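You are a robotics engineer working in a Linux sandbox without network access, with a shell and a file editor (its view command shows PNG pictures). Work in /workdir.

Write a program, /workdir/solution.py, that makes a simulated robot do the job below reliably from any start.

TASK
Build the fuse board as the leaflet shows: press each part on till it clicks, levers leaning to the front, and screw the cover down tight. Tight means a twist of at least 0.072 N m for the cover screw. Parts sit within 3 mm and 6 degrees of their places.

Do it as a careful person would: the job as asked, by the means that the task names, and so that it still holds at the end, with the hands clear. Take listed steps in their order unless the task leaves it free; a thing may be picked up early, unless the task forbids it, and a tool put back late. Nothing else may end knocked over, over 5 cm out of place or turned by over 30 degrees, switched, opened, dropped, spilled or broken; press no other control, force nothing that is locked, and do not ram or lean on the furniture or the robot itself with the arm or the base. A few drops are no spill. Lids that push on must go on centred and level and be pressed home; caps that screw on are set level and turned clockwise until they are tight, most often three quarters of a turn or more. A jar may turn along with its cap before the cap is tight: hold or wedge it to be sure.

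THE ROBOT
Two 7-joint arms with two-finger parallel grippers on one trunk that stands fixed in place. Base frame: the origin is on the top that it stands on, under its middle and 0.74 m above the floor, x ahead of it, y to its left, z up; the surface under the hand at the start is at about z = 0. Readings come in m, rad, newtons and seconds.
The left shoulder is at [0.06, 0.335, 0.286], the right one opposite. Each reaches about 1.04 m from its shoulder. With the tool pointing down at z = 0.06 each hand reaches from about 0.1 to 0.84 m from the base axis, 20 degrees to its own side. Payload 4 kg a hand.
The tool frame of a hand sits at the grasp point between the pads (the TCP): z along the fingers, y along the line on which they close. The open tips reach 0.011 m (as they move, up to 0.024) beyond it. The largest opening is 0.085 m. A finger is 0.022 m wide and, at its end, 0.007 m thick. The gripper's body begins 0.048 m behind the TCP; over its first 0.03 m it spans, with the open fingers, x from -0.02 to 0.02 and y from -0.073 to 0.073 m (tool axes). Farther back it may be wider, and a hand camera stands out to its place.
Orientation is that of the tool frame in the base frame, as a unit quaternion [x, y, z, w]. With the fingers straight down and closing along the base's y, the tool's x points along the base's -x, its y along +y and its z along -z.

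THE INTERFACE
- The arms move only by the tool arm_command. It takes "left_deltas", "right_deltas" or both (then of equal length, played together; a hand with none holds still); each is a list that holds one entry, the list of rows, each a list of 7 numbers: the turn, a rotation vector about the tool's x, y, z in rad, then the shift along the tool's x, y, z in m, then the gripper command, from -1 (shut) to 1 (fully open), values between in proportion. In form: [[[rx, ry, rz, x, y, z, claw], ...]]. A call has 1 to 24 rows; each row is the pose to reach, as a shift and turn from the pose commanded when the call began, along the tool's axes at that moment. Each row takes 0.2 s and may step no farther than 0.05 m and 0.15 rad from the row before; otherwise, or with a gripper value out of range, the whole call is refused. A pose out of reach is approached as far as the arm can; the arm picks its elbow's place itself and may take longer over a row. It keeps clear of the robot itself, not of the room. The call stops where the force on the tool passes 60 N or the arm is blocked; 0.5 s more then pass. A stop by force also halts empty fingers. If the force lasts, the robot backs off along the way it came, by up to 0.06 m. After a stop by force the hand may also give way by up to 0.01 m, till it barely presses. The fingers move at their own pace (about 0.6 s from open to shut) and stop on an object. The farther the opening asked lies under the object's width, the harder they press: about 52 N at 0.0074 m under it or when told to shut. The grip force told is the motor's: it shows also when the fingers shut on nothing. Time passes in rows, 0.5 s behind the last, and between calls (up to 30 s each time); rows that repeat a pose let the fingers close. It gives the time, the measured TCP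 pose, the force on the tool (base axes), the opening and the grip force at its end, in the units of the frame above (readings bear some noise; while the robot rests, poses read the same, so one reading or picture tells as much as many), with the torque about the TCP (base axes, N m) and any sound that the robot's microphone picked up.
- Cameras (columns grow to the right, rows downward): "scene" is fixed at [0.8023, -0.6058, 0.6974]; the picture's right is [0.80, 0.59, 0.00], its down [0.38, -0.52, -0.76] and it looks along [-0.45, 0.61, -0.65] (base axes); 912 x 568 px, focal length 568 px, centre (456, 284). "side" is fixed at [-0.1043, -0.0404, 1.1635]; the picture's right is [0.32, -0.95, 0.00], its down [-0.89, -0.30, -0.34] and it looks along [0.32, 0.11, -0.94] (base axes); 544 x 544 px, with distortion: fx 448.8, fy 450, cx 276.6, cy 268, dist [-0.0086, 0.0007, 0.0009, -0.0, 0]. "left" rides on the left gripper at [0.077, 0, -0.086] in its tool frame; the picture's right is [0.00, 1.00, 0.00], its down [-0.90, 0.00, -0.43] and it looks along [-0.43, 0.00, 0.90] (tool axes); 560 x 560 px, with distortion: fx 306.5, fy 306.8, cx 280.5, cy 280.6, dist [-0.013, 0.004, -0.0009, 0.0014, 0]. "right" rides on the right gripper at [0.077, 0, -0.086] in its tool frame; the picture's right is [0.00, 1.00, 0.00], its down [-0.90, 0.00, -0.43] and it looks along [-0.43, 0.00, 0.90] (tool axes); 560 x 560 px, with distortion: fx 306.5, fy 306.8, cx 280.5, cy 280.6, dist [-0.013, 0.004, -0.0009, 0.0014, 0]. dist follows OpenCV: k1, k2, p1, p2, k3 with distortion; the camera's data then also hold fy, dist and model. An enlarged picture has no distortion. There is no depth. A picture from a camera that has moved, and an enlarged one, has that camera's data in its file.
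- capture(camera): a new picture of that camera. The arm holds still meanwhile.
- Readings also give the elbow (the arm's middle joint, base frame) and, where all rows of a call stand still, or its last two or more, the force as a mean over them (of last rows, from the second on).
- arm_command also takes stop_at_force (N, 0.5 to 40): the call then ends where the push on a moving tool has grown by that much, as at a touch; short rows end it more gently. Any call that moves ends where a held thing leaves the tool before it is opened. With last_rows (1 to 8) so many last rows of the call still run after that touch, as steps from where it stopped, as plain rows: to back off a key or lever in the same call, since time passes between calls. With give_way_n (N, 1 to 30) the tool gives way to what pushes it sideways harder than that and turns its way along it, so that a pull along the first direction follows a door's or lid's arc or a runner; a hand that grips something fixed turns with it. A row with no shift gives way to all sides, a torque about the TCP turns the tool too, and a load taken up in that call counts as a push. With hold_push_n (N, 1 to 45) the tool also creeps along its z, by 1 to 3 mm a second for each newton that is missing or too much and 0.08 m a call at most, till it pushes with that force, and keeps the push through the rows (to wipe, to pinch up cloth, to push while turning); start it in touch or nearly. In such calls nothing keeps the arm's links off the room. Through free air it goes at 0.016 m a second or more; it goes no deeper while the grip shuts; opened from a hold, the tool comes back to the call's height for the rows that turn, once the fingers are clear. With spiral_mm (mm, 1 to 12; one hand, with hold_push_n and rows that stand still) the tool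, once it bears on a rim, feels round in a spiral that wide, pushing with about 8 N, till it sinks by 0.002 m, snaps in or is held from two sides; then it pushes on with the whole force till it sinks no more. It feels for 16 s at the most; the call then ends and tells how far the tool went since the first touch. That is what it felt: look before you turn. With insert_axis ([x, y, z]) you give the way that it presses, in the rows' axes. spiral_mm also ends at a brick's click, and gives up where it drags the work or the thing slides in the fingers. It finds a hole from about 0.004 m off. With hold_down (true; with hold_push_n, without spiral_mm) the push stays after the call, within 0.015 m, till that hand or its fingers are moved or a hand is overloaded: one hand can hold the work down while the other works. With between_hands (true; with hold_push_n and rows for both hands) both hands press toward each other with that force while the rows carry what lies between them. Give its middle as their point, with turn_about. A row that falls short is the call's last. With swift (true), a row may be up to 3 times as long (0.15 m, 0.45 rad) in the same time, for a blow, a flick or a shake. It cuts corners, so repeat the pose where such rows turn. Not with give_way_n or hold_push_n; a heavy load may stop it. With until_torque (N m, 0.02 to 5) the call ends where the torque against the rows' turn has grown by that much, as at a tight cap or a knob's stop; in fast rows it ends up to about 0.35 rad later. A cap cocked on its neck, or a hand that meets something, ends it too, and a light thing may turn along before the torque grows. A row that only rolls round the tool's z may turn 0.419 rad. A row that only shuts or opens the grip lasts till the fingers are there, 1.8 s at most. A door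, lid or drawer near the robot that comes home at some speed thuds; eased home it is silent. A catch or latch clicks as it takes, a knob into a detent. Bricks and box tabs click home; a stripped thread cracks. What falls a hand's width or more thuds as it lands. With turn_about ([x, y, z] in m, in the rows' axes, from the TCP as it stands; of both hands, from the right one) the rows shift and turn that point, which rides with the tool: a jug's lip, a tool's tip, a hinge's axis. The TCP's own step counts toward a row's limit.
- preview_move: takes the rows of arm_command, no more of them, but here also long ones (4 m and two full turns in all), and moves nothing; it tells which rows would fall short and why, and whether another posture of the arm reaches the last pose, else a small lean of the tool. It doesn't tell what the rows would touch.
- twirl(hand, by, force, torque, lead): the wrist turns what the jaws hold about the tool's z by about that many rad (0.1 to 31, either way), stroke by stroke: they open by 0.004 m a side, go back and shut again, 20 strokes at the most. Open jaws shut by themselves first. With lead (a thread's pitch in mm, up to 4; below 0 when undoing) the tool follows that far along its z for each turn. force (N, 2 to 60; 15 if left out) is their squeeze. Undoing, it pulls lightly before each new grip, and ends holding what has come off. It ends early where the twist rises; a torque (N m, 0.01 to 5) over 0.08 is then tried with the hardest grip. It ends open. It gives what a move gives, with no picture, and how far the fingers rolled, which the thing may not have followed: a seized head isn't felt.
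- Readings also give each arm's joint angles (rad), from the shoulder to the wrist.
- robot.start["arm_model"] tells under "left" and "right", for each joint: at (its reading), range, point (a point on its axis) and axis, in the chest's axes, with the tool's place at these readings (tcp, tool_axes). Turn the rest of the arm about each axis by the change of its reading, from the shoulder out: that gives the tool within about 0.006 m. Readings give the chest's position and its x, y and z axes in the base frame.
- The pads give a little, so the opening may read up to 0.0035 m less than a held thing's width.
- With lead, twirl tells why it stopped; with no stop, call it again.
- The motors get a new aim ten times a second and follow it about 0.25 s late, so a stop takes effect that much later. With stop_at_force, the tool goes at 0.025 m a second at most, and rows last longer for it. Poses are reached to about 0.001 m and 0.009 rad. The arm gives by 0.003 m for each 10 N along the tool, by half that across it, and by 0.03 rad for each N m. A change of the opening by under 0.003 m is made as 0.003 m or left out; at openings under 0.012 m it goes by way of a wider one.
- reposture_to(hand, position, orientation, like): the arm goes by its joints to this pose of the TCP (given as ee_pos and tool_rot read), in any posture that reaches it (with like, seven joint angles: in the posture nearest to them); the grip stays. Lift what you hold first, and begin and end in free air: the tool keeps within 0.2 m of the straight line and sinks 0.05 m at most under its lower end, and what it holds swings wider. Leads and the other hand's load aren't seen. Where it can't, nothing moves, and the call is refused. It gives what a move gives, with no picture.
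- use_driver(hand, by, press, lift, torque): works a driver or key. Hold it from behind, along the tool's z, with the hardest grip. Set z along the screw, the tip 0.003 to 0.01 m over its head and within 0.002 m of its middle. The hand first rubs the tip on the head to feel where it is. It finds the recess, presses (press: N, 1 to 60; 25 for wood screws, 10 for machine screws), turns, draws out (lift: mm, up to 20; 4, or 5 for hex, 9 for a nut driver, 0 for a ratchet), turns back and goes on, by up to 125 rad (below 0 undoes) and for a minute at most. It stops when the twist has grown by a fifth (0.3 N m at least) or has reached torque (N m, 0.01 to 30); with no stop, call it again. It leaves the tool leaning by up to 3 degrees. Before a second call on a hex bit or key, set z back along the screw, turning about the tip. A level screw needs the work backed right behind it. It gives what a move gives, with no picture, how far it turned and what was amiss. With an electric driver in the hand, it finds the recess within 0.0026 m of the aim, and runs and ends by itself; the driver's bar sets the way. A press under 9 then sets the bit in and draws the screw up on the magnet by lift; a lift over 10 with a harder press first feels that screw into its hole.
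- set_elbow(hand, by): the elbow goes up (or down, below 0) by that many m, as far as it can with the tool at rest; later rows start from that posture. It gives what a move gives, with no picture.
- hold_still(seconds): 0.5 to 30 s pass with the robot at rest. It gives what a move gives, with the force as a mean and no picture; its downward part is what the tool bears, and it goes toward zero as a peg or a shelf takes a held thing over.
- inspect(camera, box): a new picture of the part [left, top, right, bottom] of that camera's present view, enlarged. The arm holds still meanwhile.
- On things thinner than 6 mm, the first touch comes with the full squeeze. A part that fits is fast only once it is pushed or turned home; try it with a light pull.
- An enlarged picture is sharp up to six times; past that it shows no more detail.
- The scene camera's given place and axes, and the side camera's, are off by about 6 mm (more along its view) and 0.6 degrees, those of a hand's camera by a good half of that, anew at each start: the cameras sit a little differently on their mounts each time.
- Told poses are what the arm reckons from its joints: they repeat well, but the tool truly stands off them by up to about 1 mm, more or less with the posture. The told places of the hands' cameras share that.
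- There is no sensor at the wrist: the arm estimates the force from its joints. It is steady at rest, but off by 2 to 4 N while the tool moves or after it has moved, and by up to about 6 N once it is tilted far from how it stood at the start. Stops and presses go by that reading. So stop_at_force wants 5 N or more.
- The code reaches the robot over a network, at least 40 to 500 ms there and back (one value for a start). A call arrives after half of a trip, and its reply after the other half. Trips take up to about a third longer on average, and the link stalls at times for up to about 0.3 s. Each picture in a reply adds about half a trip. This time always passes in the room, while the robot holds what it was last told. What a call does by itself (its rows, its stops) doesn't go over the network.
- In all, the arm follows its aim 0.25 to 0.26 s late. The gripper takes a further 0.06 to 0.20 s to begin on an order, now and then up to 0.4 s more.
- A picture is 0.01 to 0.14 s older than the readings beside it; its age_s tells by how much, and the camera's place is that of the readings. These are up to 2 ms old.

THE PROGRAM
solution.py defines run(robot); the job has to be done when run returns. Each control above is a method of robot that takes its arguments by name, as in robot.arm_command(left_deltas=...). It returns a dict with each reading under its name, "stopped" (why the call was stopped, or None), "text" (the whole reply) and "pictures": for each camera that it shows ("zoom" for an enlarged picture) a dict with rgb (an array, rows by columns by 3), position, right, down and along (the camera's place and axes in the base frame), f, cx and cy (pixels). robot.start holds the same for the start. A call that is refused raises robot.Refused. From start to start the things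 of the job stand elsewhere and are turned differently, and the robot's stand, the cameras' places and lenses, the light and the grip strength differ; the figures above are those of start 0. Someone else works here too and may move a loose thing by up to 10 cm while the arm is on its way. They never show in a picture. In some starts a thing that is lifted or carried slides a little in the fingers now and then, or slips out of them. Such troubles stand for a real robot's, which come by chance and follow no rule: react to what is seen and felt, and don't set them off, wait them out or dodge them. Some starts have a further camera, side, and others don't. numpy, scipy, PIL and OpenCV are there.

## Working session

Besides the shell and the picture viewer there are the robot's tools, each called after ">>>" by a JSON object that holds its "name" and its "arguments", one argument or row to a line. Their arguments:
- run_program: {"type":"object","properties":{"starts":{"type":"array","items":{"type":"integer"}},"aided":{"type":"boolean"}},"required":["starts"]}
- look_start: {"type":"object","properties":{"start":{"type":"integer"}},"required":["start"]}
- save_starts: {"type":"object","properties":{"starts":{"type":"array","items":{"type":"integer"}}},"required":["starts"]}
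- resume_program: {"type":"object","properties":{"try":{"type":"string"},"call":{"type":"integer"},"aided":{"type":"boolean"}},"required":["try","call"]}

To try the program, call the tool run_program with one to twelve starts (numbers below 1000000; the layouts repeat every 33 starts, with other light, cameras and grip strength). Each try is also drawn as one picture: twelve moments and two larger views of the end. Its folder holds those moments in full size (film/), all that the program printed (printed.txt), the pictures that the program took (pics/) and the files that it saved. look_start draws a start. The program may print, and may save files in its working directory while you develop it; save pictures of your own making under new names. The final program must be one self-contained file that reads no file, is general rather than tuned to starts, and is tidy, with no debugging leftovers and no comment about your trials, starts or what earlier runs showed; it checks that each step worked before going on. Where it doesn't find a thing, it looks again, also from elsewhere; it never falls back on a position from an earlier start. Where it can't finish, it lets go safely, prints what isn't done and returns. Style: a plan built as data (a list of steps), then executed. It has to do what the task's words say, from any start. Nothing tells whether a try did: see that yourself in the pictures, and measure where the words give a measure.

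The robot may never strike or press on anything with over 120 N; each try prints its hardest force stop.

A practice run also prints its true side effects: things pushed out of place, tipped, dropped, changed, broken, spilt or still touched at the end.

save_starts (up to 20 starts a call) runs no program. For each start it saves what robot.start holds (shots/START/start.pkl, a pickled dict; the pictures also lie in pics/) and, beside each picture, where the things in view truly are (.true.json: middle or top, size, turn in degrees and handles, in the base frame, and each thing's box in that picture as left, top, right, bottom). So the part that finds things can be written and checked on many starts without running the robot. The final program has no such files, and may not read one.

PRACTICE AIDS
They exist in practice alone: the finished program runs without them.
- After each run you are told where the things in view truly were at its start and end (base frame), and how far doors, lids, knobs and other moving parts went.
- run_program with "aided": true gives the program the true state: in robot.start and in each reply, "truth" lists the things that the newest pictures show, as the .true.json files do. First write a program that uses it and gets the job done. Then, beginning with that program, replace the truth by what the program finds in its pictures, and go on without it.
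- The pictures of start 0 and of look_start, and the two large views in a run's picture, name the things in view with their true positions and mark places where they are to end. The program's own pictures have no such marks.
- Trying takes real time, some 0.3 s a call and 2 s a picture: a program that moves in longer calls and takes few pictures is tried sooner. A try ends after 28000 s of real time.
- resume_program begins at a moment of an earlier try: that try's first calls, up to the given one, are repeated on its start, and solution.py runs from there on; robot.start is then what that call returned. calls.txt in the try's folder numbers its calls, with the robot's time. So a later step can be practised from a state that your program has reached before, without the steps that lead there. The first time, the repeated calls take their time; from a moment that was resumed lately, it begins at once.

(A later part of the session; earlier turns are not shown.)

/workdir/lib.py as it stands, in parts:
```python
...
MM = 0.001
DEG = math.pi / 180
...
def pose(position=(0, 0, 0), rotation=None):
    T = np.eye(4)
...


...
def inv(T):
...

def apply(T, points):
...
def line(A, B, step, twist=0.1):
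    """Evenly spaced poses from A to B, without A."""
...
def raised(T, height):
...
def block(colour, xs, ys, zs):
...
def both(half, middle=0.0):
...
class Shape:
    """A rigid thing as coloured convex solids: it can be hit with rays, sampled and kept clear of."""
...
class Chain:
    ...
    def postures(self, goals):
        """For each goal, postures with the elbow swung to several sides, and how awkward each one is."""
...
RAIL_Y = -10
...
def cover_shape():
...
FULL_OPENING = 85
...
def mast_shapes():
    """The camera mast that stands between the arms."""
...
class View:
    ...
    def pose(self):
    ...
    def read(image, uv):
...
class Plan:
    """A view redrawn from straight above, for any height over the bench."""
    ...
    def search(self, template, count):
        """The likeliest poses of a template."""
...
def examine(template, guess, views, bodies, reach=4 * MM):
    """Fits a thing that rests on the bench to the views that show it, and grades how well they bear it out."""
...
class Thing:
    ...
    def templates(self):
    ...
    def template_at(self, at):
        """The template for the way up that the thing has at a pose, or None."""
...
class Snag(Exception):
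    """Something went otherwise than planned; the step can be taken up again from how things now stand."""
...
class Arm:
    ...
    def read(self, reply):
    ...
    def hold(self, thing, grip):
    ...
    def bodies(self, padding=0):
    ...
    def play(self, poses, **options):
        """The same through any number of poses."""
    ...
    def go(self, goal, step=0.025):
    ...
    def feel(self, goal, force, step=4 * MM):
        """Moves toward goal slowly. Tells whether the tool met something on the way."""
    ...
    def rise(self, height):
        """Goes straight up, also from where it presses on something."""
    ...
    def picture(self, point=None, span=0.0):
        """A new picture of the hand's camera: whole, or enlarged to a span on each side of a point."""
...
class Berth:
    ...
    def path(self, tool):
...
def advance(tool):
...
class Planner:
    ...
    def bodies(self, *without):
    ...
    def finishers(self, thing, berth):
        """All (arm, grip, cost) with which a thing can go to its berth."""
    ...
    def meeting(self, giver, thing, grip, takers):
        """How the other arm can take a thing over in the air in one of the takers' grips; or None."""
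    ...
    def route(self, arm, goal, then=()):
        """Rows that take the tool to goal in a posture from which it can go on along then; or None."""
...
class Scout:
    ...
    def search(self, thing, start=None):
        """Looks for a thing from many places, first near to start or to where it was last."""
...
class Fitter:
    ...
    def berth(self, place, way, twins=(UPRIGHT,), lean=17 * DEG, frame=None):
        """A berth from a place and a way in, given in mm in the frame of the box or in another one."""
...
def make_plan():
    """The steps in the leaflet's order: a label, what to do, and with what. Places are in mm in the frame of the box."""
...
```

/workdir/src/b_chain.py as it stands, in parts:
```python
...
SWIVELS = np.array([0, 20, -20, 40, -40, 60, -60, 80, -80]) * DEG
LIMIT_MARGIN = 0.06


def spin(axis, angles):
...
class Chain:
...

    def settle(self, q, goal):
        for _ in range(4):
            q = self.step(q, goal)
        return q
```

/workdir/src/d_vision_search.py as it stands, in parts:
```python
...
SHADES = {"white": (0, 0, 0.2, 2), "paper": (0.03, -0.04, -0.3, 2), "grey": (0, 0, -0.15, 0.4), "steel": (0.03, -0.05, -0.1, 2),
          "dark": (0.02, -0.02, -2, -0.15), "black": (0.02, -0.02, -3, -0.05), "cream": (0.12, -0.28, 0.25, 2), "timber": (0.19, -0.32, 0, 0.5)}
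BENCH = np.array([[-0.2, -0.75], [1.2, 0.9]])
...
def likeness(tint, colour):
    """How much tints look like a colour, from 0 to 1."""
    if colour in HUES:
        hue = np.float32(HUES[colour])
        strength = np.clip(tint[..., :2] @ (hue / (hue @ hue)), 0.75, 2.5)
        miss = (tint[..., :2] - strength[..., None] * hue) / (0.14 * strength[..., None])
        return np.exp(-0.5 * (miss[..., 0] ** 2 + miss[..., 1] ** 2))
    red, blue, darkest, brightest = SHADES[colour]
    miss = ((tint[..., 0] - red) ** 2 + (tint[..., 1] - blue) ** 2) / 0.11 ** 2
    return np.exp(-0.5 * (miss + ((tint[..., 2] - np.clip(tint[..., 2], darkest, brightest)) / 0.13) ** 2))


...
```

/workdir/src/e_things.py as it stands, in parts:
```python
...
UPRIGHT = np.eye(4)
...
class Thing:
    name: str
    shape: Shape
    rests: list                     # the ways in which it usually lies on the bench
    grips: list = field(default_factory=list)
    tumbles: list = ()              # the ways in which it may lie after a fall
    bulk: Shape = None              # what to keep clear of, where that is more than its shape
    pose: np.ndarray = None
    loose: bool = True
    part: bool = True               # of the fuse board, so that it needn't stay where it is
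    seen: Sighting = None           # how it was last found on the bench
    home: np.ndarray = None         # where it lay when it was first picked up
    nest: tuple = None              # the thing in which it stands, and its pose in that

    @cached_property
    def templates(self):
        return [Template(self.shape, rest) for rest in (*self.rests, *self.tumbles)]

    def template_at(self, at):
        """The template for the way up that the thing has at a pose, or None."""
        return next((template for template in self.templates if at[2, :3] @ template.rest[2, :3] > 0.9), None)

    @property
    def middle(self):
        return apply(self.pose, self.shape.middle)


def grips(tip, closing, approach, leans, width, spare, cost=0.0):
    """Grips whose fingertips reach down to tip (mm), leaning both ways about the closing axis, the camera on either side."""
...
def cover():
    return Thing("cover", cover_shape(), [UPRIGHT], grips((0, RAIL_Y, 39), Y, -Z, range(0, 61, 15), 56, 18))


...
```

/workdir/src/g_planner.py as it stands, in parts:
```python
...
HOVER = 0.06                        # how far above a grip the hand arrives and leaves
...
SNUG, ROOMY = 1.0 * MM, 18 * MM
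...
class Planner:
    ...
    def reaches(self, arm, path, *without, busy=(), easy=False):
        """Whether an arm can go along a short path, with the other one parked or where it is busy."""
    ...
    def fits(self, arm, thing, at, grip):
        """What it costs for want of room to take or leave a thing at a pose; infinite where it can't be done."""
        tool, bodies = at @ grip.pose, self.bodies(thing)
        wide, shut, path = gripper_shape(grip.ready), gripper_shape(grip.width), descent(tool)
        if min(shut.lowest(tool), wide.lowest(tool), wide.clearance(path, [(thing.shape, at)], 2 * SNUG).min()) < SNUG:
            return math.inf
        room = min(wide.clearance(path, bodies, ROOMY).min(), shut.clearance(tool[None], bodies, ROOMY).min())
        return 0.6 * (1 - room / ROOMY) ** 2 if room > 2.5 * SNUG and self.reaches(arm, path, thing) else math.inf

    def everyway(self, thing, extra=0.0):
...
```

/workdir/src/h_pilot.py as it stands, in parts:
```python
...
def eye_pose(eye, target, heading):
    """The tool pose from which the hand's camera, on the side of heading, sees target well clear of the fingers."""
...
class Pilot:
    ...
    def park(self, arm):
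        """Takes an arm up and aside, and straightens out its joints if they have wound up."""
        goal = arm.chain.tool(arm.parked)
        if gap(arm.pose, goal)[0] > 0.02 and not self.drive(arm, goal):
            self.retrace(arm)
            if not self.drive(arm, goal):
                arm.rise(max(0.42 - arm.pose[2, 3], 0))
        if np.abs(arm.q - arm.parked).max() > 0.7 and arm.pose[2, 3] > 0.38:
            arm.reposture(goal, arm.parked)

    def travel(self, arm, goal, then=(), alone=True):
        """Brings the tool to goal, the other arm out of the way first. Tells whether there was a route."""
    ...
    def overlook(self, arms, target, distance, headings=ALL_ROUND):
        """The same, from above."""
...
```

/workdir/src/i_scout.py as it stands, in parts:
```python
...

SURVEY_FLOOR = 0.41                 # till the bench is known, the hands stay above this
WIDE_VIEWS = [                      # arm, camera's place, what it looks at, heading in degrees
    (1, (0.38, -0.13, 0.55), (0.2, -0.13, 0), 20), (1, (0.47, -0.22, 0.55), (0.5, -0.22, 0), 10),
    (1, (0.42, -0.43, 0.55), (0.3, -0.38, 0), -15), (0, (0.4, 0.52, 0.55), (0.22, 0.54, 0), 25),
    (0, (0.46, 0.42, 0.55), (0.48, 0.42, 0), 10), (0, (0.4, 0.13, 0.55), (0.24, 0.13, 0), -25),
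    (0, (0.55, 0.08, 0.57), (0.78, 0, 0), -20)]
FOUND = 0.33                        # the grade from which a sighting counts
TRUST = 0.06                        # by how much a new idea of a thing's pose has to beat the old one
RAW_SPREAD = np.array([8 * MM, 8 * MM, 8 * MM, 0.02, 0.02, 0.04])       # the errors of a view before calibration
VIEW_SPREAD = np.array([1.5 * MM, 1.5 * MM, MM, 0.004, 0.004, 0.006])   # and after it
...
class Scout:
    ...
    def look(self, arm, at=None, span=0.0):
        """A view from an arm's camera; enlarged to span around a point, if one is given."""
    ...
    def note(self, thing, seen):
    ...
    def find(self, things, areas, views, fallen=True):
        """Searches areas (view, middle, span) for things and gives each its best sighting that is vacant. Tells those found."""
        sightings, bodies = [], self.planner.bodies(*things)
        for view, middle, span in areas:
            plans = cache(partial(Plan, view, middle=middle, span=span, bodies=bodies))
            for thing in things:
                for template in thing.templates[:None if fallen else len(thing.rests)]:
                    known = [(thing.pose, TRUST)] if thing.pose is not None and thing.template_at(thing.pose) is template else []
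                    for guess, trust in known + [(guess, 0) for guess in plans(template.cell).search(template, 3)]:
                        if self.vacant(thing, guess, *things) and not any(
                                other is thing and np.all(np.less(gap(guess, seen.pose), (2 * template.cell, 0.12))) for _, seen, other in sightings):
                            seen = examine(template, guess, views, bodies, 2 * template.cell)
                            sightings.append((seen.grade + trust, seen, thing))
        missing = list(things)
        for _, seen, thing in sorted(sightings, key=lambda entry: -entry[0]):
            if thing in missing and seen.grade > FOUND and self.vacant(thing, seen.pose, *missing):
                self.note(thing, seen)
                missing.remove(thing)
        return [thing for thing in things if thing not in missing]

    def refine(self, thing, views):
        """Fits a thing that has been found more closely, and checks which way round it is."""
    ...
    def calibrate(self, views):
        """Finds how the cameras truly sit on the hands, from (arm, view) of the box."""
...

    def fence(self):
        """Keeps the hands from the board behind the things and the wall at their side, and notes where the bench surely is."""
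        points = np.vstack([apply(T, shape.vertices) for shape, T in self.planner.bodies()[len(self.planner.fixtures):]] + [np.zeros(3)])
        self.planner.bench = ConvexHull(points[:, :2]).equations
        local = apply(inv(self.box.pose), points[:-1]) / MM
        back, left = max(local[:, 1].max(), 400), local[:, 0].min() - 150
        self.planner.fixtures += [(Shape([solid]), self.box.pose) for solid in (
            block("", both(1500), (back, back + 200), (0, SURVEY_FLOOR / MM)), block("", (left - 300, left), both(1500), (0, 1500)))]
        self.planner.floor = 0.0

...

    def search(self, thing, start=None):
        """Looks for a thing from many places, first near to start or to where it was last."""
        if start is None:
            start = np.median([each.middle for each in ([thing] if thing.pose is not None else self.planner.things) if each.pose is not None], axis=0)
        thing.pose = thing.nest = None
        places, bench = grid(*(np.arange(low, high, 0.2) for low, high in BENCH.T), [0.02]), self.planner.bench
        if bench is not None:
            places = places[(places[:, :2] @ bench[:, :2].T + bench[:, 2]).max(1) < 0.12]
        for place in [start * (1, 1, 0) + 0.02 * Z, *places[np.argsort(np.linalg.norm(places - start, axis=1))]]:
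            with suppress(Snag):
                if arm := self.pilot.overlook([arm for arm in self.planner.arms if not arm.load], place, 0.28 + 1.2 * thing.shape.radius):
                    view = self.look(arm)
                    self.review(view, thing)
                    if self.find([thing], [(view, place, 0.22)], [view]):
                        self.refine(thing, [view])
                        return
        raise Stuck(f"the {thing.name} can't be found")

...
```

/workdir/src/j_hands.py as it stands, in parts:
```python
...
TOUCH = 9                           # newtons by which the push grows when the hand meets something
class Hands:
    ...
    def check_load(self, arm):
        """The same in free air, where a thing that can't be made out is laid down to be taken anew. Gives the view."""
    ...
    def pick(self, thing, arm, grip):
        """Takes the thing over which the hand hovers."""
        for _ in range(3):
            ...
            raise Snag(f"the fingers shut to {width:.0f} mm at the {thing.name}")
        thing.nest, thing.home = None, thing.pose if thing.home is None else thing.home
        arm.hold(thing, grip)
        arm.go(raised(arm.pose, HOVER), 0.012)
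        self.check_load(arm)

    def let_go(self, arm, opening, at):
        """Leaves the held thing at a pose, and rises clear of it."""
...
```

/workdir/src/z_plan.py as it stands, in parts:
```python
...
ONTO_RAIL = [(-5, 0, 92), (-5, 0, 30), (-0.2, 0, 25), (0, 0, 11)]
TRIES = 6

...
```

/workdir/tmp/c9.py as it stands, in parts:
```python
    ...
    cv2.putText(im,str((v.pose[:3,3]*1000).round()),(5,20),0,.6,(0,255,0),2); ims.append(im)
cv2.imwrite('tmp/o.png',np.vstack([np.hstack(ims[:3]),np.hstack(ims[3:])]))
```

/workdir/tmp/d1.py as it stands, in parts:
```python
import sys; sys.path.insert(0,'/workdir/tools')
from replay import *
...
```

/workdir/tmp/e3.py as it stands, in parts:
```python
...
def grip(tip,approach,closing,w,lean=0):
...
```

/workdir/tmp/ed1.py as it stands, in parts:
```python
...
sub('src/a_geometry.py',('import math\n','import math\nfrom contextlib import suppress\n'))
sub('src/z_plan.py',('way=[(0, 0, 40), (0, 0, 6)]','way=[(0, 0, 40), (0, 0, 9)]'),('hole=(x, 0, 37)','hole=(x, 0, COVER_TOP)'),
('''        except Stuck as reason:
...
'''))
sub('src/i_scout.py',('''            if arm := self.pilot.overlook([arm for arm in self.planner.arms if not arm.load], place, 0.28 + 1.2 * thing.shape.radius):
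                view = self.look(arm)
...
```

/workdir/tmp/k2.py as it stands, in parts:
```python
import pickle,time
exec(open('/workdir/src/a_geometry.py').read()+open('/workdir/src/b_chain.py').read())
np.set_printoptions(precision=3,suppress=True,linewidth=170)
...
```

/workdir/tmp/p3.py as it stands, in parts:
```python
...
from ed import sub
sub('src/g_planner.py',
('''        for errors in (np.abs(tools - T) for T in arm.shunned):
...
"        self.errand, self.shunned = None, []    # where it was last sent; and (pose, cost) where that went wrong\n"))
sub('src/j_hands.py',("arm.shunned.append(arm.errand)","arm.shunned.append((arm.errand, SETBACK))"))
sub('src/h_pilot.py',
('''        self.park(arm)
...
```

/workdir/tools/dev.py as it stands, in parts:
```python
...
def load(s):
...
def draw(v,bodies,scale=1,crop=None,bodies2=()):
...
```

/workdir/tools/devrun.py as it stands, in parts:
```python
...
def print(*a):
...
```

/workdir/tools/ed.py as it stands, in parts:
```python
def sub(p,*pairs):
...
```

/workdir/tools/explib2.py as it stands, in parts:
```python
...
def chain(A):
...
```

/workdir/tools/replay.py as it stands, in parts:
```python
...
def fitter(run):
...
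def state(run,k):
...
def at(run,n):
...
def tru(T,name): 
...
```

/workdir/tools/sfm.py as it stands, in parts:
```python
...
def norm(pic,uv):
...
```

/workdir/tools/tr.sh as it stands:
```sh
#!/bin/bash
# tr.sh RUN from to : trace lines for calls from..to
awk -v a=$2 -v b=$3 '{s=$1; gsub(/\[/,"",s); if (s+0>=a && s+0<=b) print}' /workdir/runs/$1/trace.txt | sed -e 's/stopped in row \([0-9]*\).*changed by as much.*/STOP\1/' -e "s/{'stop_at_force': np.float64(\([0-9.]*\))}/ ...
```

```bash
cd /workdir && W=190 tools/tr.sh 043_start4 97 128 | grep -v "mv [0-9]* .* q \["; echo; W=190 tools/tr.sh 043_start6 98 130 | grep -v "mv [0-9]* .* q \["
```

```text
[101 215s] r mv 5 [547.5 -167.1 86.5] F [-0.5 -0.7 -1.3] op 44.9 g 0.0
[101 215s] approach 0.5s ('right', 25, 0.0, 0)
[102 215s] look right 27
[102 215s] find 0.3s blue bar:0.78@[561.8 -142.9 8. ]
[103 216s] r mv 1 [547.6 -167.2 86.8] F [-0.5 -0.7 -1.3] op 44.9 g 0.1
[104 220s] r mv 16 saf9 [547.2 -166.2 26.5] F [-1.9 1.1 0.3] op 44.9 g 0.1
[105 222s] r mv 2 [547.3 -166.2 26.5] F [-1.7 0.8 0.4] op 0.0 g 42.8
[106 223s] r mv 2 [547.3 -166.1 26.5] F [-1.7 0.8 0.3] op 45.2 g 0.0
[107 225s] r mv 3 [547.3 -167.5 86.9] F [-0.3 -0.2 -0.4] op 45.2 g 0.0
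[107 225s] ## the fingers shut to 0 mm at the blue bar
[108 226s] l mv 2 [621.9 447.2 535.7] F [-1.3 -0.6 -0.6] op 15.8 g 0.0
[109 227s] r mv 2 [547.5 -167.4 86.7] F [-0.3 -0.2 -0.4] op 45.2 g 0.0
[111 233s] r mv 5 [623. -448.4 535.7] F [-2.5 -0.5 -0.1] op 45.2 g 0.1
[113 240s] approach 0.3s ('left', 25, 0.0, 0)
[114 240s] look left 28
[114 240s] find 0.3s blue bar:0.73@[625.8 -207.3 12.3]
[114 240s] ## the blue bar is not as it was
[115 242s] l mv 2 [546.9 -167.2 85.3] F [-1. 1.2 -1.6] op 44.9 g 0.2
[116 243s] r mv 2 [623.1 -448. 535.4] F [-2.8 -0.7 -0.3] op 45.2 g 0.0
[120 256s] r mv 4 [615.3 -230.7 98.5] F [-2. -0.9 -0.9] op 34.3 g 0.1
[120 256s] approach 0.3s ('right', 16, 1.0, 0)
[121 256s] look right 29
[121 256s] find 0.3s blue bar:0.69@[633.9 -209.3 8. ]
[121 256s] ## the blue bar is not as it was
[122 258s] l mv 2 [622.7 450.1 534.6] F [-0.5 -0.2 -0.4] op 44.9 g 0.0
[123 260s] r mv 2 [615.2 -230.9 98.7] F [-2. -0.9 -1. ] op 34.3 g 0.0
[126 268s] r mv 4 [621.8 -233.8 86.7] F [-0.8 -0.4 0.2] op 45.2 g 0.1
[126 268s] approach 0.3s ('right', 25, 0.0, 0)
[127 268s] look right 30
[127 268s] find 0.3s blue bar:0.60@[633.4 -209.1 8. ]
[128 269s] r mv 1 [622.3 -234.5 86.8] F [-1.2 0.1 0. ] op 45.2 g 0.1

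[98 246s] r mv 4 [379.7 133.5 129.4] F [1.2 -1.6 -2.7] op 16.0 g 0.1
[99 246s] look right 25
[100 246s] look left 26
[100 246s] ## seat 0.75 [0.4 -0. -0. ] [0.1 -0. 0.1] anch [-0.4 0.4 0.4] [0.4 0.5 -0. ] true [0.2 -0.4 0.1]
[100 246s] ## STEP 2 press on the blue bar
[105 262s] approach 0.3s ('right', 25, 0.0, 0)
[106 262s] look right 27
[106 262s] find 0.3s blue bar:0.64@[374.3 -418.3 12.3]
[106 262s] ## the blue bar is not as it was
[107 264s] l mv 2 [621.8 449.2 535.3] F [1.3 -0.5 1.3] op 84.8 g 0.0
[108 265s] r mv 2 [382.5 -439.4 86.1] F [2.8 0.5 -0.6] op 44.8 g 0.0
[111 274s] r mv 4 [387.1 -440.8 97.8] F [0.7 -1.4 -1.5] op 33.9 g 0.1
[111 274s] approach 0.3s ('right', 16, 1.0, 0)
[112 274s] look right 28
[112 274s] find 0.3s blue bar:0.71@[366.7 -415.1 8. ]
[112 274s] ## the blue bar is not as it was
[113 275s] l mv 2 [621.8 449.3 535.3] F [1.4 -0.8 1.3] op 84.8 g 0.0
[114 277s] r mv 2 [387.2 -440.8 97.9] F [0.7 -1.5 -1.5] op 33.9 g 0.0
[117 285s] r mv 4 [383.1 -442.7 88.8] F [0. -2. -0.4] op 44.8 g 0.0
[117 285s] approach 0.2s ('right', 25, 0.16, 20)
[118 285s] look right 29
[118 285s] find 0.3s blue bar:0.77@[367.6 -415.2 8. ]
[119 287s] r mv 1 [384. -443. 88.7] F [-0.1 -1.1 -0.1] op 44.8 g 0.1
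[120 291s] r mv 16 saf9 [383.4 -442.6 27.8] F [2.1 -1.5 -1.5] op 44.8 g 0.1
[121 292s] r mv 2 [383.2 -442.5 27.7] F [2. -1.6 -1.5] op 24.8 g 44.7
[122 294s] r mv 5 [383.3 -442.8 88. ] F [-0.1 -2.5 -2.2] op 24.8 g 44.9
[123 294s] look right 30
[123 294s] in hand 0.2s blue bar support 0.74 [-0.5 0.4 0.8] [0.1 0. -0.2]
[123 294s] route 2.8s NONE
[125 302s] r mv 3 [622.2 -447.8 535.8] F [4. 0.6 -2.1] op 24.8 g 44.6
[125 302s] route 2.6s NONE
[125 302s] ## no route for the right arm
[126 306s] l mv 2 [621.8 449.3 535.3] F [1.4 -0.7 1.4] op 84.8 g 0.1
[127 307s] r mv 2 [622.2 -447.9 535.7] F [3.8 0.6 -1.9] op 24.8 g 45.0
```

```bash
cd /workdir && cat > tmp/d2.py <<'E'
import sys; sys.path.insert(0,'/workdir/tools')
from replay import *
ims=[]
for run,n in (('043_start6',27),('043_start4',28),('043_start4',29)):
    f,a,v,T=at(run,n); t=f.things['blue bar']; bodies=f.planner.bodies(t)
    print(run,n,'known',t.middle*1000,t.seen.grade,t.templates.index(t.seen.template),'true',tru(T,'blue bar'))
    pl=Plan(v,0.0025,t.middle,0.12,bodies); best=[]
    for k,tp in enumerate(t.templates):
        for g in ([t.pose] if t.template_at(t.pose) is tp else [])+pl.search(tp,3):
            s=examine(tp,g,[v],bodies,2*tp.cell); print('  ',k,apply(g,t.shape.middle)*1000,'->',apply(s.pose,t.shape.middle)*1000,'%.2f'%s.grade); best.append(s)
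    s=max(best,key=lambda s:s.grade)
    ims.append(draw(v,[(t.shape,s.pose)],2,(apply(s.pose,t.shape.middle),230)))
cv2.imwrite('tmp/o.png',np.hstack(ims))
E
python tmp/d2.py
```

```text
043_start6 27 known [ 367.07 -416.44    8.  ] 0.6705886479084393 0 true [ 0.37 -0.41  0.01]
   0 [ 367.07 -416.44    8.  ] -> [ 367.27 -415.21    8.  ] 0.40
   0 [ 367.07 -413.94    8.  ] -> [ 367.27 -415.18    8.  ] 0.40
   0 [ 354.57 -393.94    8.  ] -> [ 355.76 -395.43    8.  ] 0.34
   0 [ 377.07 -431.44    8.  ] -> [ 377.2  -432.18    8.  ] 0.22
   1 [ 372.07 -413.94   12.35] -> [ 371.45 -413.2    12.35] 0.12
   1 [ 369.57 -411.44   12.35] -> [ 371.42 -413.16   12.35] 0.12
   1 [ 367.07 -428.94   12.35] -> [ 366.39 -428.28   12.35] 0.09
   2 [ 374.57 -418.94   12.35] -> [ 374.3  -418.25   12.35] 0.64
   2 [ 374.57 -418.94   12.35] -> [ 374.3  -418.25   12.35] 0.64
   2 [ 367.07 -403.94   12.35] -> [ 366.69 -405.28   12.35] 0.45
043_start4 28 known [ 561.86 -142.85    8.  ] 0.7799126386513054 0 true [ 0.63 -0.21  0.01]
   0 [ 561.86 -142.85    8.  ] -> [ 561.01 -144.53    8.  ] 0.04
   0 [ 636.86 -207.85    8.  ] -> [ 634.74 -208.8     8.  ] 0.73
   0 [ 641.86 -192.85    8.  ] -> [ 642.51 -191.78    8.  ] 0.60
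   0 [ 629.36 -222.85    8.  ] -> [ 628.73 -221.85    8.  ] 0.45
   1 [ 634.36 -207.85   12.35] -> [ 633.37 -209.15   12.35] 0.15
   1 [ 644.36 -192.85   12.35] -> [ 644.44 -193.16   12.35] 0.14
   1 [ 631.86 -215.35   12.35] -> [ 631.15 -215.28   12.35] 0.14
   2 [ 624.36 -205.35   12.35] -> [ 625.79 -207.28   12.35] 0.73
   2 [ 624.36 -205.35   12.35] -> [ 625.79 -207.28   12.35] 0.73
   2 [ 616.86 -220.35   12.35] -> [ 619.44 -220.96   12.35] 0.52
043_start4 29 known [ 625.78 -207.3    12.35] 0.7352225902949532 2 true [ 0.63 -0.21  0.01]
   0 [ 633.28 -209.8     8.  ] -> [ 633.94 -209.33    8.  ] 0.69
   0 [ 625.78 -224.8     8.  ] -> [ 626.68 -224.8     8.  ] 0.44
   0 [ 640.78 -192.3     8.  ] -> [ 641.6  -192.58    8.  ] 0.47
   1 [ 638.28 -219.8    12.35] -> [ 637.92 -219.37   12.35] 0.14
   1 [ 638.28 -214.8    12.35] -> [ 638.54 -215.02   12.35] 0.11
   1 [ 623.28 -222.3    12.35] -> [ 622.85 -222.26   12.35] 0.08
   2 [ 625.78 -207.3    12.35] -> [ 627.1  -212.77   12.35] 0.62
   2 [ 628.28 -212.3    12.35] -> [ 627.04 -212.88   12.35] 0.62
   2 [ 628.28 -209.8    12.35] -> [ 627.05 -212.85   12.35] 0.62
   2 [ 620.78 -227.3    12.35] -> [ 621.5  -225.04   12.35] 0.49
```

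View /workdir/tmp/o.png

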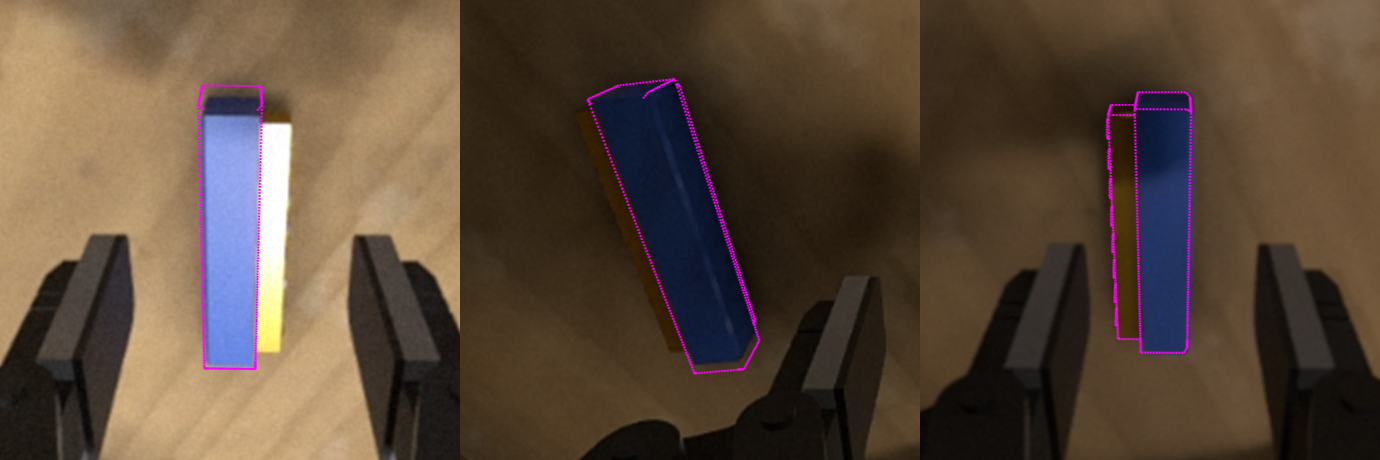

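```bash
cd /workdir && cat tools/ed.py && W=190 tools/tr.sh 043_start6 126 142 | cut -c1-150; cat > tmp/d3.py <<'E'
import sys; sys.path.insert(0,'/workdir/tools')
from replay import *
f,a,v,T=at('043_start6',30); t=a.load; P=f.planner
step=make_plan()[2][2]; berth=f.berth(step['place'],step['way'],step['twins'])
fin=P.finishers(t,berth)
for i in range(6):
    m=P.meeting(a,t,a.grip,fin); path=advance(m.pose@a.grip.pose)[::-1]
    t0=time.time(); r=P.route(a,path[0],path); ps,cs=(x[0] for x in a.chain.postures(path[:1]))
    print(path[0][:3,3],path[0][:3,2],path[0][:3,0],ps[cs.argmin()],'%.2f'%cs.min(),None if r is None else len(r),'%.1f'%(time.time()-t0))
print(a.q)
E
python tmp/d3.py
```

```text
def sub(p,*pairs):
    p='/workdir/'+p; s=open(p).read()
    for a,b in pairs:
        assert s.count(a)==1,(p,a,s.count(a)); s=s.replace(a,b)
    open(p,'w').write(s)
[126 306s] l mv 2 [621.8 449.3 535.3] F [1.4 -0.7 1.4] op 84.8 g 0.1
[127 307s] r mv 2 [622.2 -447.9 535.7] F [3.8 0.6 -1.9] op 24.8 g 45.0
[128 310s] r mv 11 [485.4 -297.8 325.4] F [0.1 -2. -1.9] op 24.8 g 44.9 q [0.2 0.6 0.5 1.1 -0.3 1.9 -1. ]
[129 313s] r mv 9 [384.9 -190.3 170. ] F [0.6 -5.4 -1.9] op 24.8 g 44.8 q [0.1 0.8 0.4 1.7 -0.8 1.7 -1.4]
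[130 316s] l mv 11 [437.1 92.4 357.9] F [0.8 -0.7 0.5] op 29.1 g 0.0 q [0.3 0. -0.6 1.9 0.7 0.9 -0.2]
[131 318s] l mv 8 [321.5 -135.6 247.6] F [0.6 -0.5 1.4] op 29.1 g 0.1 q [0.9 0.6 -0.8 1.7 1.2 1.2 -0.1]
[132 319s] r mv 1 [385. -190.3 170.1] F [0.6 -5.4 -2. ] op 24.8 g 44.8
[133 319s] look right 31
[133 319s] in hand 0.2s blue bar support 0.78 [-0.6 0.6 1.1] [-0.1 -0.1 0.1]
[134 319s] look left 32
[135 321s] l mv 1 [321.3 -134.2 245.2] F [1.7 -0.8 1.9] op 29.1 g 0.0
[136 326s] l mv 19 saf9 [367.1 -141.6 186.6] F [0.7 0.1 2. ] op 29.1 g 0.1
[137 327s] l mv 2 [366.9 -141.7 187.6] F [1.6 -1.4 0.9] op 8.8 g 45.0
[138 329s] r mv 2 [384.9 -190.2 170. ] F [0.3 -5.3 -0.9] op 44.8 g 0.1
[139 330s] r mv 5 [425.1 -240.5 209.1] F [0.2 -4.3 -0.5] op 44.8 g 0.1
[140 334s] r mv 12 [556.9 -368.5 322.6] F [2.8 -0.9 -2.1] op 44.8 g 0.1 q [-0. 0.5 0.3 1.2 -0.4 1.5 -0.5]
[141 336s] r mv 9 [623.5 -447.3 535.8] F [2.6 0.7 -1.4] op 44.8 g 0.1 q [-0. 0.3 0.3 1. -0.1 1.3 0.1]
[142 338s] l mv 8 [382. 35.4 132.8] F [0.7 -0.2 -0.4] op 8.8 g 44.8 q [0.1 0.7 -0.9 1.8 0.7 1. 0.2]
[ 0.43 -0.06  0.22] [ 0.06  0.77 -0.63] [-0.99 -0.05 -0.15] [ 0.09  0.42  0.    2.1  -1.23  0.94 -2.17] 0.25 17 0.1
[ 0.32 -0.15  0.23] [-0.68  0.46 -0.57] [-0.49 -0.86 -0.12] [ 0.08  0.63  0.    1.71 -0.54  1.63 -1.89] 0.08 14 0.1
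[ 0.34 -0.23  0.27] [-0.37  0.62 -0.7 ] [-0.85 -0.53 -0.02] [-0.23  0.37  0.    1.86 -0.55  1.53 -2.15] 0.05 14 0.0
[ 0.37 -0.21  0.18] [-0.63  0.71 -0.32] [-0.77 -0.63  0.1 ] [-0.46  0.97 -0.43  1.6  -0.44  1.61 -2.29] 0.12 None 2.7
[0.44 0.14 0.18] [ 0.31  0.71 -0.63] [-0.93  0.1  -0.35] [ 0.72  0.53  0.    2.07  0.87 -0.45  1.5 ] 0.12 20 0.1
[ 0.43 -0.08  0.33] [-0.19  0.7  -0.69] [-0.88 -0.43 -0.19] [ 0.08  0.36  0.    1.65 -0.8   1.4  -2.42] 0.10 14 0.0
[-0.22  0.63  0.41  1.9  -0.45  1.03 -0.15]
```

```bash
cd /workdir && cat > tmp/p1.py <<'E'
import sys; sys.path.insert(0,'/workdir/tools')
from ed import sub
sub('src/i_scout.py',
("""SURVEY_FLOOR = 0.41                 # till the bench is known, the hands stay above this
WIDE_VIEWS = [                      # arm, camera's place, what it looks at, heading in degrees
    (1, (0.38, -0.13, 0.55), (0.2, -0.13, 0), 20), (1, (0.47, -0.22, 0.55), (0.5, -0.22, 0), 10),
    (1, (0.42, -0.43, 0.55), (0.3, -0.38, 0), -15), (0, (0.4, 0.52, 0.55), (0.22, 0.54, 0), 25),
    (0, (0.46, 0.42, 0.55), (0.48, 0.42, 0), 10), (0, (0.4, 0.13, 0.55), (0.24, 0.13, 0), -25),
    (0, (0.55, 0.08, 0.57), (0.78, 0, 0), -20)]
""","""BOARD_TOP = 465                     # mm: how high the board at the back of the bench may be
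WIDE_VIEWS = [                      # arm, camera's place, what it looks at, heading in degrees
    (1, (0.38, -0.13, 0.58), (0.2, -0.13, 0), 20), (1, (0.47, -0.22, 0.59), (0.5, -0.22, 0), 10),
    (1, (0.42, -0.43, 0.58), (0.3, -0.38, 0), -15), (0, (0.4, 0.52, 0.58), (0.22, 0.54, 0), 25),
    (0, (0.46, 0.42, 0.59), (0.48, 0.42, 0), 10), (0, (0.4, 0.13, 0.58), (0.24, 0.13, 0), -25),
    (0, (0.55, 0.08, 0.6), (0.78, 0, 0), -20)]
"""),
("""TRUST = 0.06                        # by how much a new idea of a thing's pose has to beat the old one
""","""TRUST = 0.08                        # by how much a new idea of a thing's pose has to beat the old one, or an odd way up a usual one
"""),
("""                for template in thing.templates[:None if fallen else len(thing.rests)]:
""","""                for way_up, template in enumerate(thing.templates[:None if fallen else len(thing.rests)]):
"""),
("sightings.append((seen.grade + trust, seen, thing))","sightings.append((seen.grade + trust - TRUST * (way_up >= len(thing.rests)), seen, thing))"),
)
s=open('/workdir/src/i_scout.py').read()
a=s.index("    def fence(self):"); b=s.index("    def search(self, thing, start=None):")
s=s[:a]+'''    def fence(self, floor, *solids):
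        """Keeps the hands above a floor, and away from the mast and from solids in the frame of the box."""
        self.planner.floor = floor
        self.planner.fixtures = [(shape, np.eye(4)) for shape in mast_shapes()] + [(Shape([solid]), self.box.pose) for solid in solids]

    def sweep(self):
        """Looks over the bench from high up, and finds the box. Gives (arm, view, what it looks at) for each picture."""
        arms, shots, boxes = self.planner.arms, [], []
        for arm in arms:
            arm.claw = FULL_OPENING
            arm.rise(max(BOARD_TOP * MM + 0.035 - arm.pose[2, 3], 0))
        self.fence(BOARD_TOP * MM - 0.01)
        for index, eye, target, heading in WIDE_VIEWS:
            if self.pilot.travel(arms[index], eye_pose(eye, target, heading * DEG)):
                shots.append((arms[index], view := self.look(arms[index]), np.array(target)))
                if self.find([self.box], [(view, np.array(target), 0.32)], [view]):
                    boxes.append(self.box.seen)
        if not boxes:
            raise Snag("the box isn't found")
        self.note(self.box, max(boxes, key=lambda seen: seen.grade * seen.shown))
        return shots

    def circle(self):
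        """Looks at the box closely with each hand, from several sides. Gives (arm, view) for each picture."""
        shots = []
        for arm, angle in itertools.product(self.planner.arms, (-85, 85, 0)):
            bearing = math.atan2(*(self.box.middle - arm.chain.shoulder)[1::-1])
            if self.pilot.overlook([arm], self.box.middle, 0.25, bearing + (angle + np.array([0, -15, 15])) * DEG):
                shots.append((arm, self.look(arm)))
        return shots

    def survey(self):
        """Calibrates the cameras on the box, finds all things, and fences off the board behind them and the wall at their side."""
        planner, shots = self.planner, self.sweep()
        self.fence(0.11, board := block("", both(1500), (420, 620), (0, BOARD_TOP)), block("", both(350), (190, 420), (0, 280)))
        self.calibrate(close := [shot[:2] for shot in shots] + self.circle())
        behind = apply(self.box.pose, (0, 0.32, 0.1))
        if arm := self.pilot.overlook(planner.arms, behind, 0.52):
            shots.append((arm, self.look(arm), behind))
        self.fence(0.3, board)
        views, areas = [view for _, view, *_ in close + shots[-1:]], [(view, target, 0.32) for _, view, target in shots]
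        leaflet, *others = sorted((thing for thing in planner.things if thing is not self.box and thing.rests), key=lambda thing: -thing.shape.radius)
        if not self.find([leaflet], [(view, behind, 0.18) for view, *_ in areas[-4:]], views):
            self.search(leaflet, behind)
        for group in (others[:1], others[1:]):
            self.find(group, areas, views, fallen=False)
        points = np.vstack([apply(thing.pose, (thing.bulk or thing.shape).vertices) for thing in planner.things if thing.pose is not None])
        planner.bench = ConvexHull([*points[:, :2], (0, 0)]).equations
        left = apply(inv(self.box.pose), points)[:, 0].min() / MM - 150
        self.fence(0.0, board, block("", (left - 300, left), both(1500), (0, 1500)))
        for thing in others:
            if thing.pose is None:
                self.search(thing)
            else:
                self.refine(thing, views)

'''+s[b:]
open('/workdir/src/i_scout.py','w').write(s)
sub('src/d_vision_search.py',
("""        return np.exp(-0.5 * (miss[..., 0] ** 2 + miss[..., 1] ** 2))
""","""        return np.maximum(np.exp(-0.5 * (miss[..., 0] ** 2 + miss[..., 1] ** 2)), 0.5 * likeness(tint, "glare") if colour == "brass" else 0)
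"""),
(""""timber": (0.19, -0.32, 0, 0.5)}""",""""timber": (0.19, -0.32, 0, 0.5),
          "glare": (0.02, -0.08, 0.5, 3)}"""))
sub('src/b_chain.py',
("LIMIT_MARGIN = 0.06\n","LIMIT_MARGIN = 0.06\nEASY_TORQUE = 30                    # N m that the shoulder bears with ease\n"),
("    def settle(self, q, goal):",'''    def burden(self, T, mass):
        """A cost for a pose of the tool at which the shoulder can barely hold up the arm and a load."""
        wrist, tool = (np.linalg.norm((point - self.shoulder)[:2]) for point in (T[:3, 3] - self.hand * T[:3, 2], T[:3, 3]))
        return max(0, (30 * wrist + (10.4 + 9.8 * mass) * tool - EASY_TORQUE) / 1.5) ** 2

    def settle(self, q, goal):'''))
sub('src/e_things.py',
("    pose: np.ndarray = None\n","    mass: float = 0.0               # kg, where it matters\n    pose: np.ndarray = None\n"),
("""    return Thing("cover", cover_shape(), [UPRIGHT], grips((0, RAIL_Y, 39), Y, -Z, range(0, 61, 15), 56, 18))""",
"""    rim = [grip for x in (0, -20, 20) for grip in grips((x, RAIL_Y, 39), Y, -Z, range(0, 61, 15), 56, 18, abs(x) / 20)]
    return Thing("cover", cover_shape(), [UPRIGHT], rim, mass=0.42)"""))
sub('src/g_planner.py',
("""        return 0.6 * (1 - room / ROOMY) ** 2 if room > 2.5 * SNUG and self.reaches(arm, path, thing) else math.inf
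""","""        if room < 2.5 * SNUG or not self.reaches(arm, path, thing):
            return math.inf
        return 0.6 * (1 - room / ROOMY) ** 2 + arm.chain.burden(tool, thing.mass)
"""),
('''"""What it costs for want of room to take or leave''','''"""What it costs, for want of room or of strength, to take or leave'''))
sub('src/h_pilot.py',("arm.rise(max(0.42 - arm.pose[2, 3], 0))","arm.rise(max(goal[2, 3] - 0.04 - arm.pose[2, 3], 0))"),("arm.pose[2, 3] > 0.38:","arm.pose[2, 3] > goal[2, 3] - 0.1:"))
sub('src/j_hands.py',
("""        arm.go(raised(arm.pose, HOVER), 0.012)
        self.check_load(arm)
""","""        if stopped := arm.play(line(arm.pose, raised(arm.pose, HOVER), 0.012)):
            if arm.grips(grip):
                arm.feel(tool, TOUCH)
                self.let_go(arm, grip.ready, thing.seen.pose if thing.seen else thing.pose)
            raise Snag(f"the {thing.name} wasn't lifted: {stopped}")
        self.check_load(arm)
"""))
sub('src/z_plan.py',("TRIES = 6","TRIES = 10"))
E
python tmp/p1.py && grep -n "fixtures" src/*.py tools/devrun.py tools/replay.py | cut -c1-170; grep -h "left the tool\|no longer held\|leaves\|slip" runs/04[0-3]*/trace.txt | cut -c1-220 | head -20
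```

```text
src/g_planner.py:80:    def __init__(self, arms, box, things, fixtures):
src/g_planner.py:81:        self.arms, self.box, self.things, self.fixtures = arms, box, things, fixtures
src/g_planner.py:90:        return self.fixtures + [(thing.bulk or thing.shape, thing.pose) for thing in self.things
src/g_planner.py:287:            without = Planner(self.arms, self.box, [kept for kept in self.things if kept is not other], self.fixtures)
src/i_scout.py:87:        self.planner.fixtures = [(shape, np.eye(4)) for shape in mast_shapes()] + [(Shape([solid]), self.box.pose) for solid in solids]
tools/devrun.py:38:                fix=[(s.vertices, T) for s, T in f.planner.fixtures[2:]], calls=_ST['calls'], extra={k: v for k, v in vars(f).items() if isinstance(v, 
tools/devrun.py:45:    f.planner.bench = S['bench']; f.planner.fixtures += [(Shape([('', v)]), T) for v, T in S['fix']]; _ST['calls'] = S['calls']; vars(f).update(S.get('
tools/replay.py:11:    f.planner.bench=S['bench'];f.planner.fixtures[2:]=[(Shape([('',v)]),T) for v,T in S['fix']]
[211 428s]   r mv 16  [ 428.8 -226.8  204.5] F [ 1.1 -2.7 -1.2] op 0.0 g 41.4 q [-0.3  0.4 -0.8  1.8  0.3  1.   0.7] heard: thud stopped in row 4 (right hand): the held thing left the tool; the commanded pose is now the 
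[211 428s] ##   the right arm was stopped: stopped in row 4 (right hand): the held thing left the tool; the commanded pose is now the measured one
[216 410s]   r mv 5  [ 372.  -275.9  133.2] F [ 0.4 -1.2  0.2] op 0.0 g 43.8 stopped in row 5 (right hand): the held thing left the tool; the commanded pose is now the measured one
[216 410s] ##   the right arm was stopped: stopped in row 5 (right hand): the held thing left the tool; the commanded pose is now the measured one
```

```bash
cd /workdir && python - <<'E'
import sys; sys.path.insert(0,'/workdir/tools')
from ed import sub
sub('src/j_hands.py',("""        thing.nest, thing.home = None, thing.pose if thing.home is None else thing.home
        arm.hold(thing, grip)
""","""        place = thing.pose
        arm.hold(thing, grip)
"""),
("""thing.seen.pose if thing.seen else thing.pose)
            raise Snag(f"the {thing.name} wasn't lifted: {stopped}")
""","""place)
            raise Snag(f"the {thing.name} wasn't lifted: {stopped}")
        thing.nest, thing.home = None, place if thing.home is None else thing.home
"""))
E
cat > tmp/d4.py <<'E'
import sys; sys.path.insert(0,'/workdir/tools')
from replay import *
import replay,re
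for run in sys.argv[1:]:
    L=open(f'/workdir/runs/{run}/trace.txt').read().split('\n'); cals=[i for i,l in enumerate(L) if ' cal ' in l]
    n1=sum('  look' in l for l in L[:cals[0]]); n2=sum('  look' in l for l in L[:cals[1]])
    V=[at(run,n)[1:] for n in range(n2)]; T={}
    T=at(run,n2)[3]; ref=state(run,1); refbox=ref.box.pose; refm=[a.mount.copy() for a in ref.arms]; refp={t.name:t.pose for t in ref.planner.things}
    f=fitter(run); S=f.scout
    for t in f.planner.things: t.pose=t.seen=None
    for a in f.arms: a.mount[:]=0
    f.planner.bench=None; S.fence(0.45)
    def sweep():
        shots,boxes=[],[]
        for (a,v,_),w in zip(V[:n1],WIDE_VIEWS):
            shots.append((a,v,np.array(w[2])))
            if S.find([f.box],[(v,np.array(w[2]),0.32)],[v]): boxes.append(f.box.seen)
        S.note(f.box,max(boxes,key=lambda s:s.grade*s.shown)); print(' box0',(f.box.pose-refbox)[:2,3]*1000,end=' '); return shots
    S.sweep=sweep; S.circle=lambda:[(a,v) for a,v,_ in V[n1+1:]]; f.pilot.overlook=lambda *a:V[n1][0]; S.look=lambda a:V[n1][1]
    miss=[]; S.search=lambda t,*a:miss.append(t.name)
    t0=time.time(); S.survey()
    print(run,'%.0fs'%(time.time()-t0),(f.box.pose-refbox)[:2,3]*1000,[np.abs(a.mount-m).max().round(4) for a,m in zip(f.arms,refm)],'missing',miss,'leaf %.2f'%f.things['leaflet'].seen.grade,apply(inv(f.box.pose),apply(f.things['leaflet'].pose,f.things['leaflet'].shape.vertices))[:,1].max().round(3),
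      [(t.name,(np.linalg.norm((t.middle-tru(T,t.name))[:2])*1000).round()) for t in f.planner.things if t.seen and tru(T,t.name) is not None and t.name!='leaflet' and np.linalg.norm((t.middle-tru(T,t.name))[:2])>0.004],'min %.2f'%min(t.seen.grade for t in f.planner.things if t.seen),flush=True)
E
(python tmp/d4.py 043_start1 043_start4 043_start6 043_start10 042_start0 042_start1 > tmp/o1.txt 2>&1 &) ; sleep 3; python tmp/d4.py 043_start13 043_start14 043_start16 043_start22 042_start2 042_start16 > tmp/o2.txt 2>&1; sleep 20; cat tmp/o1.txt tmp/o2.txt
```

```text
Traceback (most recent call last):
  File "/workdir/tmp/d4.py", line 8, in <module>
    T=at(run,n2)[3]; ref=state(run,1); refbox=ref.box.pose; refm=[a.mount.copy() for a in ref.arms]; refp={t.name:t.pose for t in ref.planner.things}
                         ~~~~~^^^^^^^
  File "/workdir/tools/replay.py", line 18, in state
    f=fitter(run);restore(f,pickle.load(open(f'/workdir/runs/{run}/state{k}.pkl','rb')));return f
                                        ~~~~^^^^^^^^^^^^^^^^^^^^^^^^^^^^^^^^^^^^^^^^^^
FileNotFoundError: [Errno 2] No such file or directory: '/workdir/runs/043_start1/state1.pkl'
 box0 [-0.33 -2.69] 043_start13 27s [ 0.07 -0.11] [np.float64(0.0012), np.float64(0.0004)] missing [] leaf 0.78 0.372 [] min 0.56
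 box0 [1.15 3.29] 043_start14 28s [0.01 0.  ] [np.float64(0.0001), np.float64(0.0)] missing [] leaf 0.74 0.371 [] min 0.56
 box0 [-1.48  0.32] 043_start16 28s [0. 0.] [np.float64(0.0001), np.float64(0.0)] missing [] leaf 0.64 0.389 [] min 0.54
 box0 [-2.97 -1.01] 043_start22 28s [-0.  0.] [np.float64(0.0), np.float64(0.0)] missing [] leaf 0.82 0.397 [] min 0.53
 box0 [-1.44 -1.96] 042_start2 27s [ 0.09 -0.12] [np.float64(0.0008), np.float64(0.0035)] missing [] leaf 0.73 0.402 [] min 0.56
 box0 [-1.97  1.38] 042_start16 28s [0. 0.] [np.float64(0.0), np.float64(0.0)] missing [] leaf 0.63 0.389 [] min 0.55
```

```bash
cd /workdir && sed -i 's/ref=state(run,1)/ref=at(run,n2)[0]/' tmp/d4.py && (python tmp/d4.py 043_start1 043_start4 043_start6 > tmp/o1.txt 2>&1 &) ; sleep 3; python tmp/d4.py 043_start10 042_start0 042_start1 > tmp/o2.txt 2>&1; sleep 10; cat tmp/o1.txt tmp/o2.txt
```

```text
 box0 [-5.42  4.46] 043_start1 27s [0.08 0.02] [np.float64(0.0005), np.float64(0.0002)] missing [] leaf 0.58 0.393 [] min 0.58
 box0 [2.13 3.04] 043_start4 30s [-0.08 -0.05] [np.float64(0.0009), np.float64(0.0004)] missing [] leaf 0.66 0.373 [] min 0.51
 box0 [-3.08  1.04] 043_start6 31s [-0.03  0.01] [np.float64(0.0006), np.float64(0.0001)] missing [] leaf 0.73 0.394 [] min 0.59
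 box0 [ 4.89 -4.42] 043_start10 26s [ 0.01 -0.05] [np.float64(0.0014), np.float64(0.0023)] missing [] leaf 0.74 0.401 [] min 0.50
 box0 [2.63 1.86] 042_start0 31s [ 0.   -0.15] [np.float64(0.0012), np.float64(0.0005)] missing [] leaf 0.75 0.401 [] min 0.55
 box0 [-5.72  3.04] 042_start1 32s [-0.    0.09] [np.float64(0.0047), np.float64(0.0006)] missing [] leaf 0.66 0.394 [] min 0.57
```

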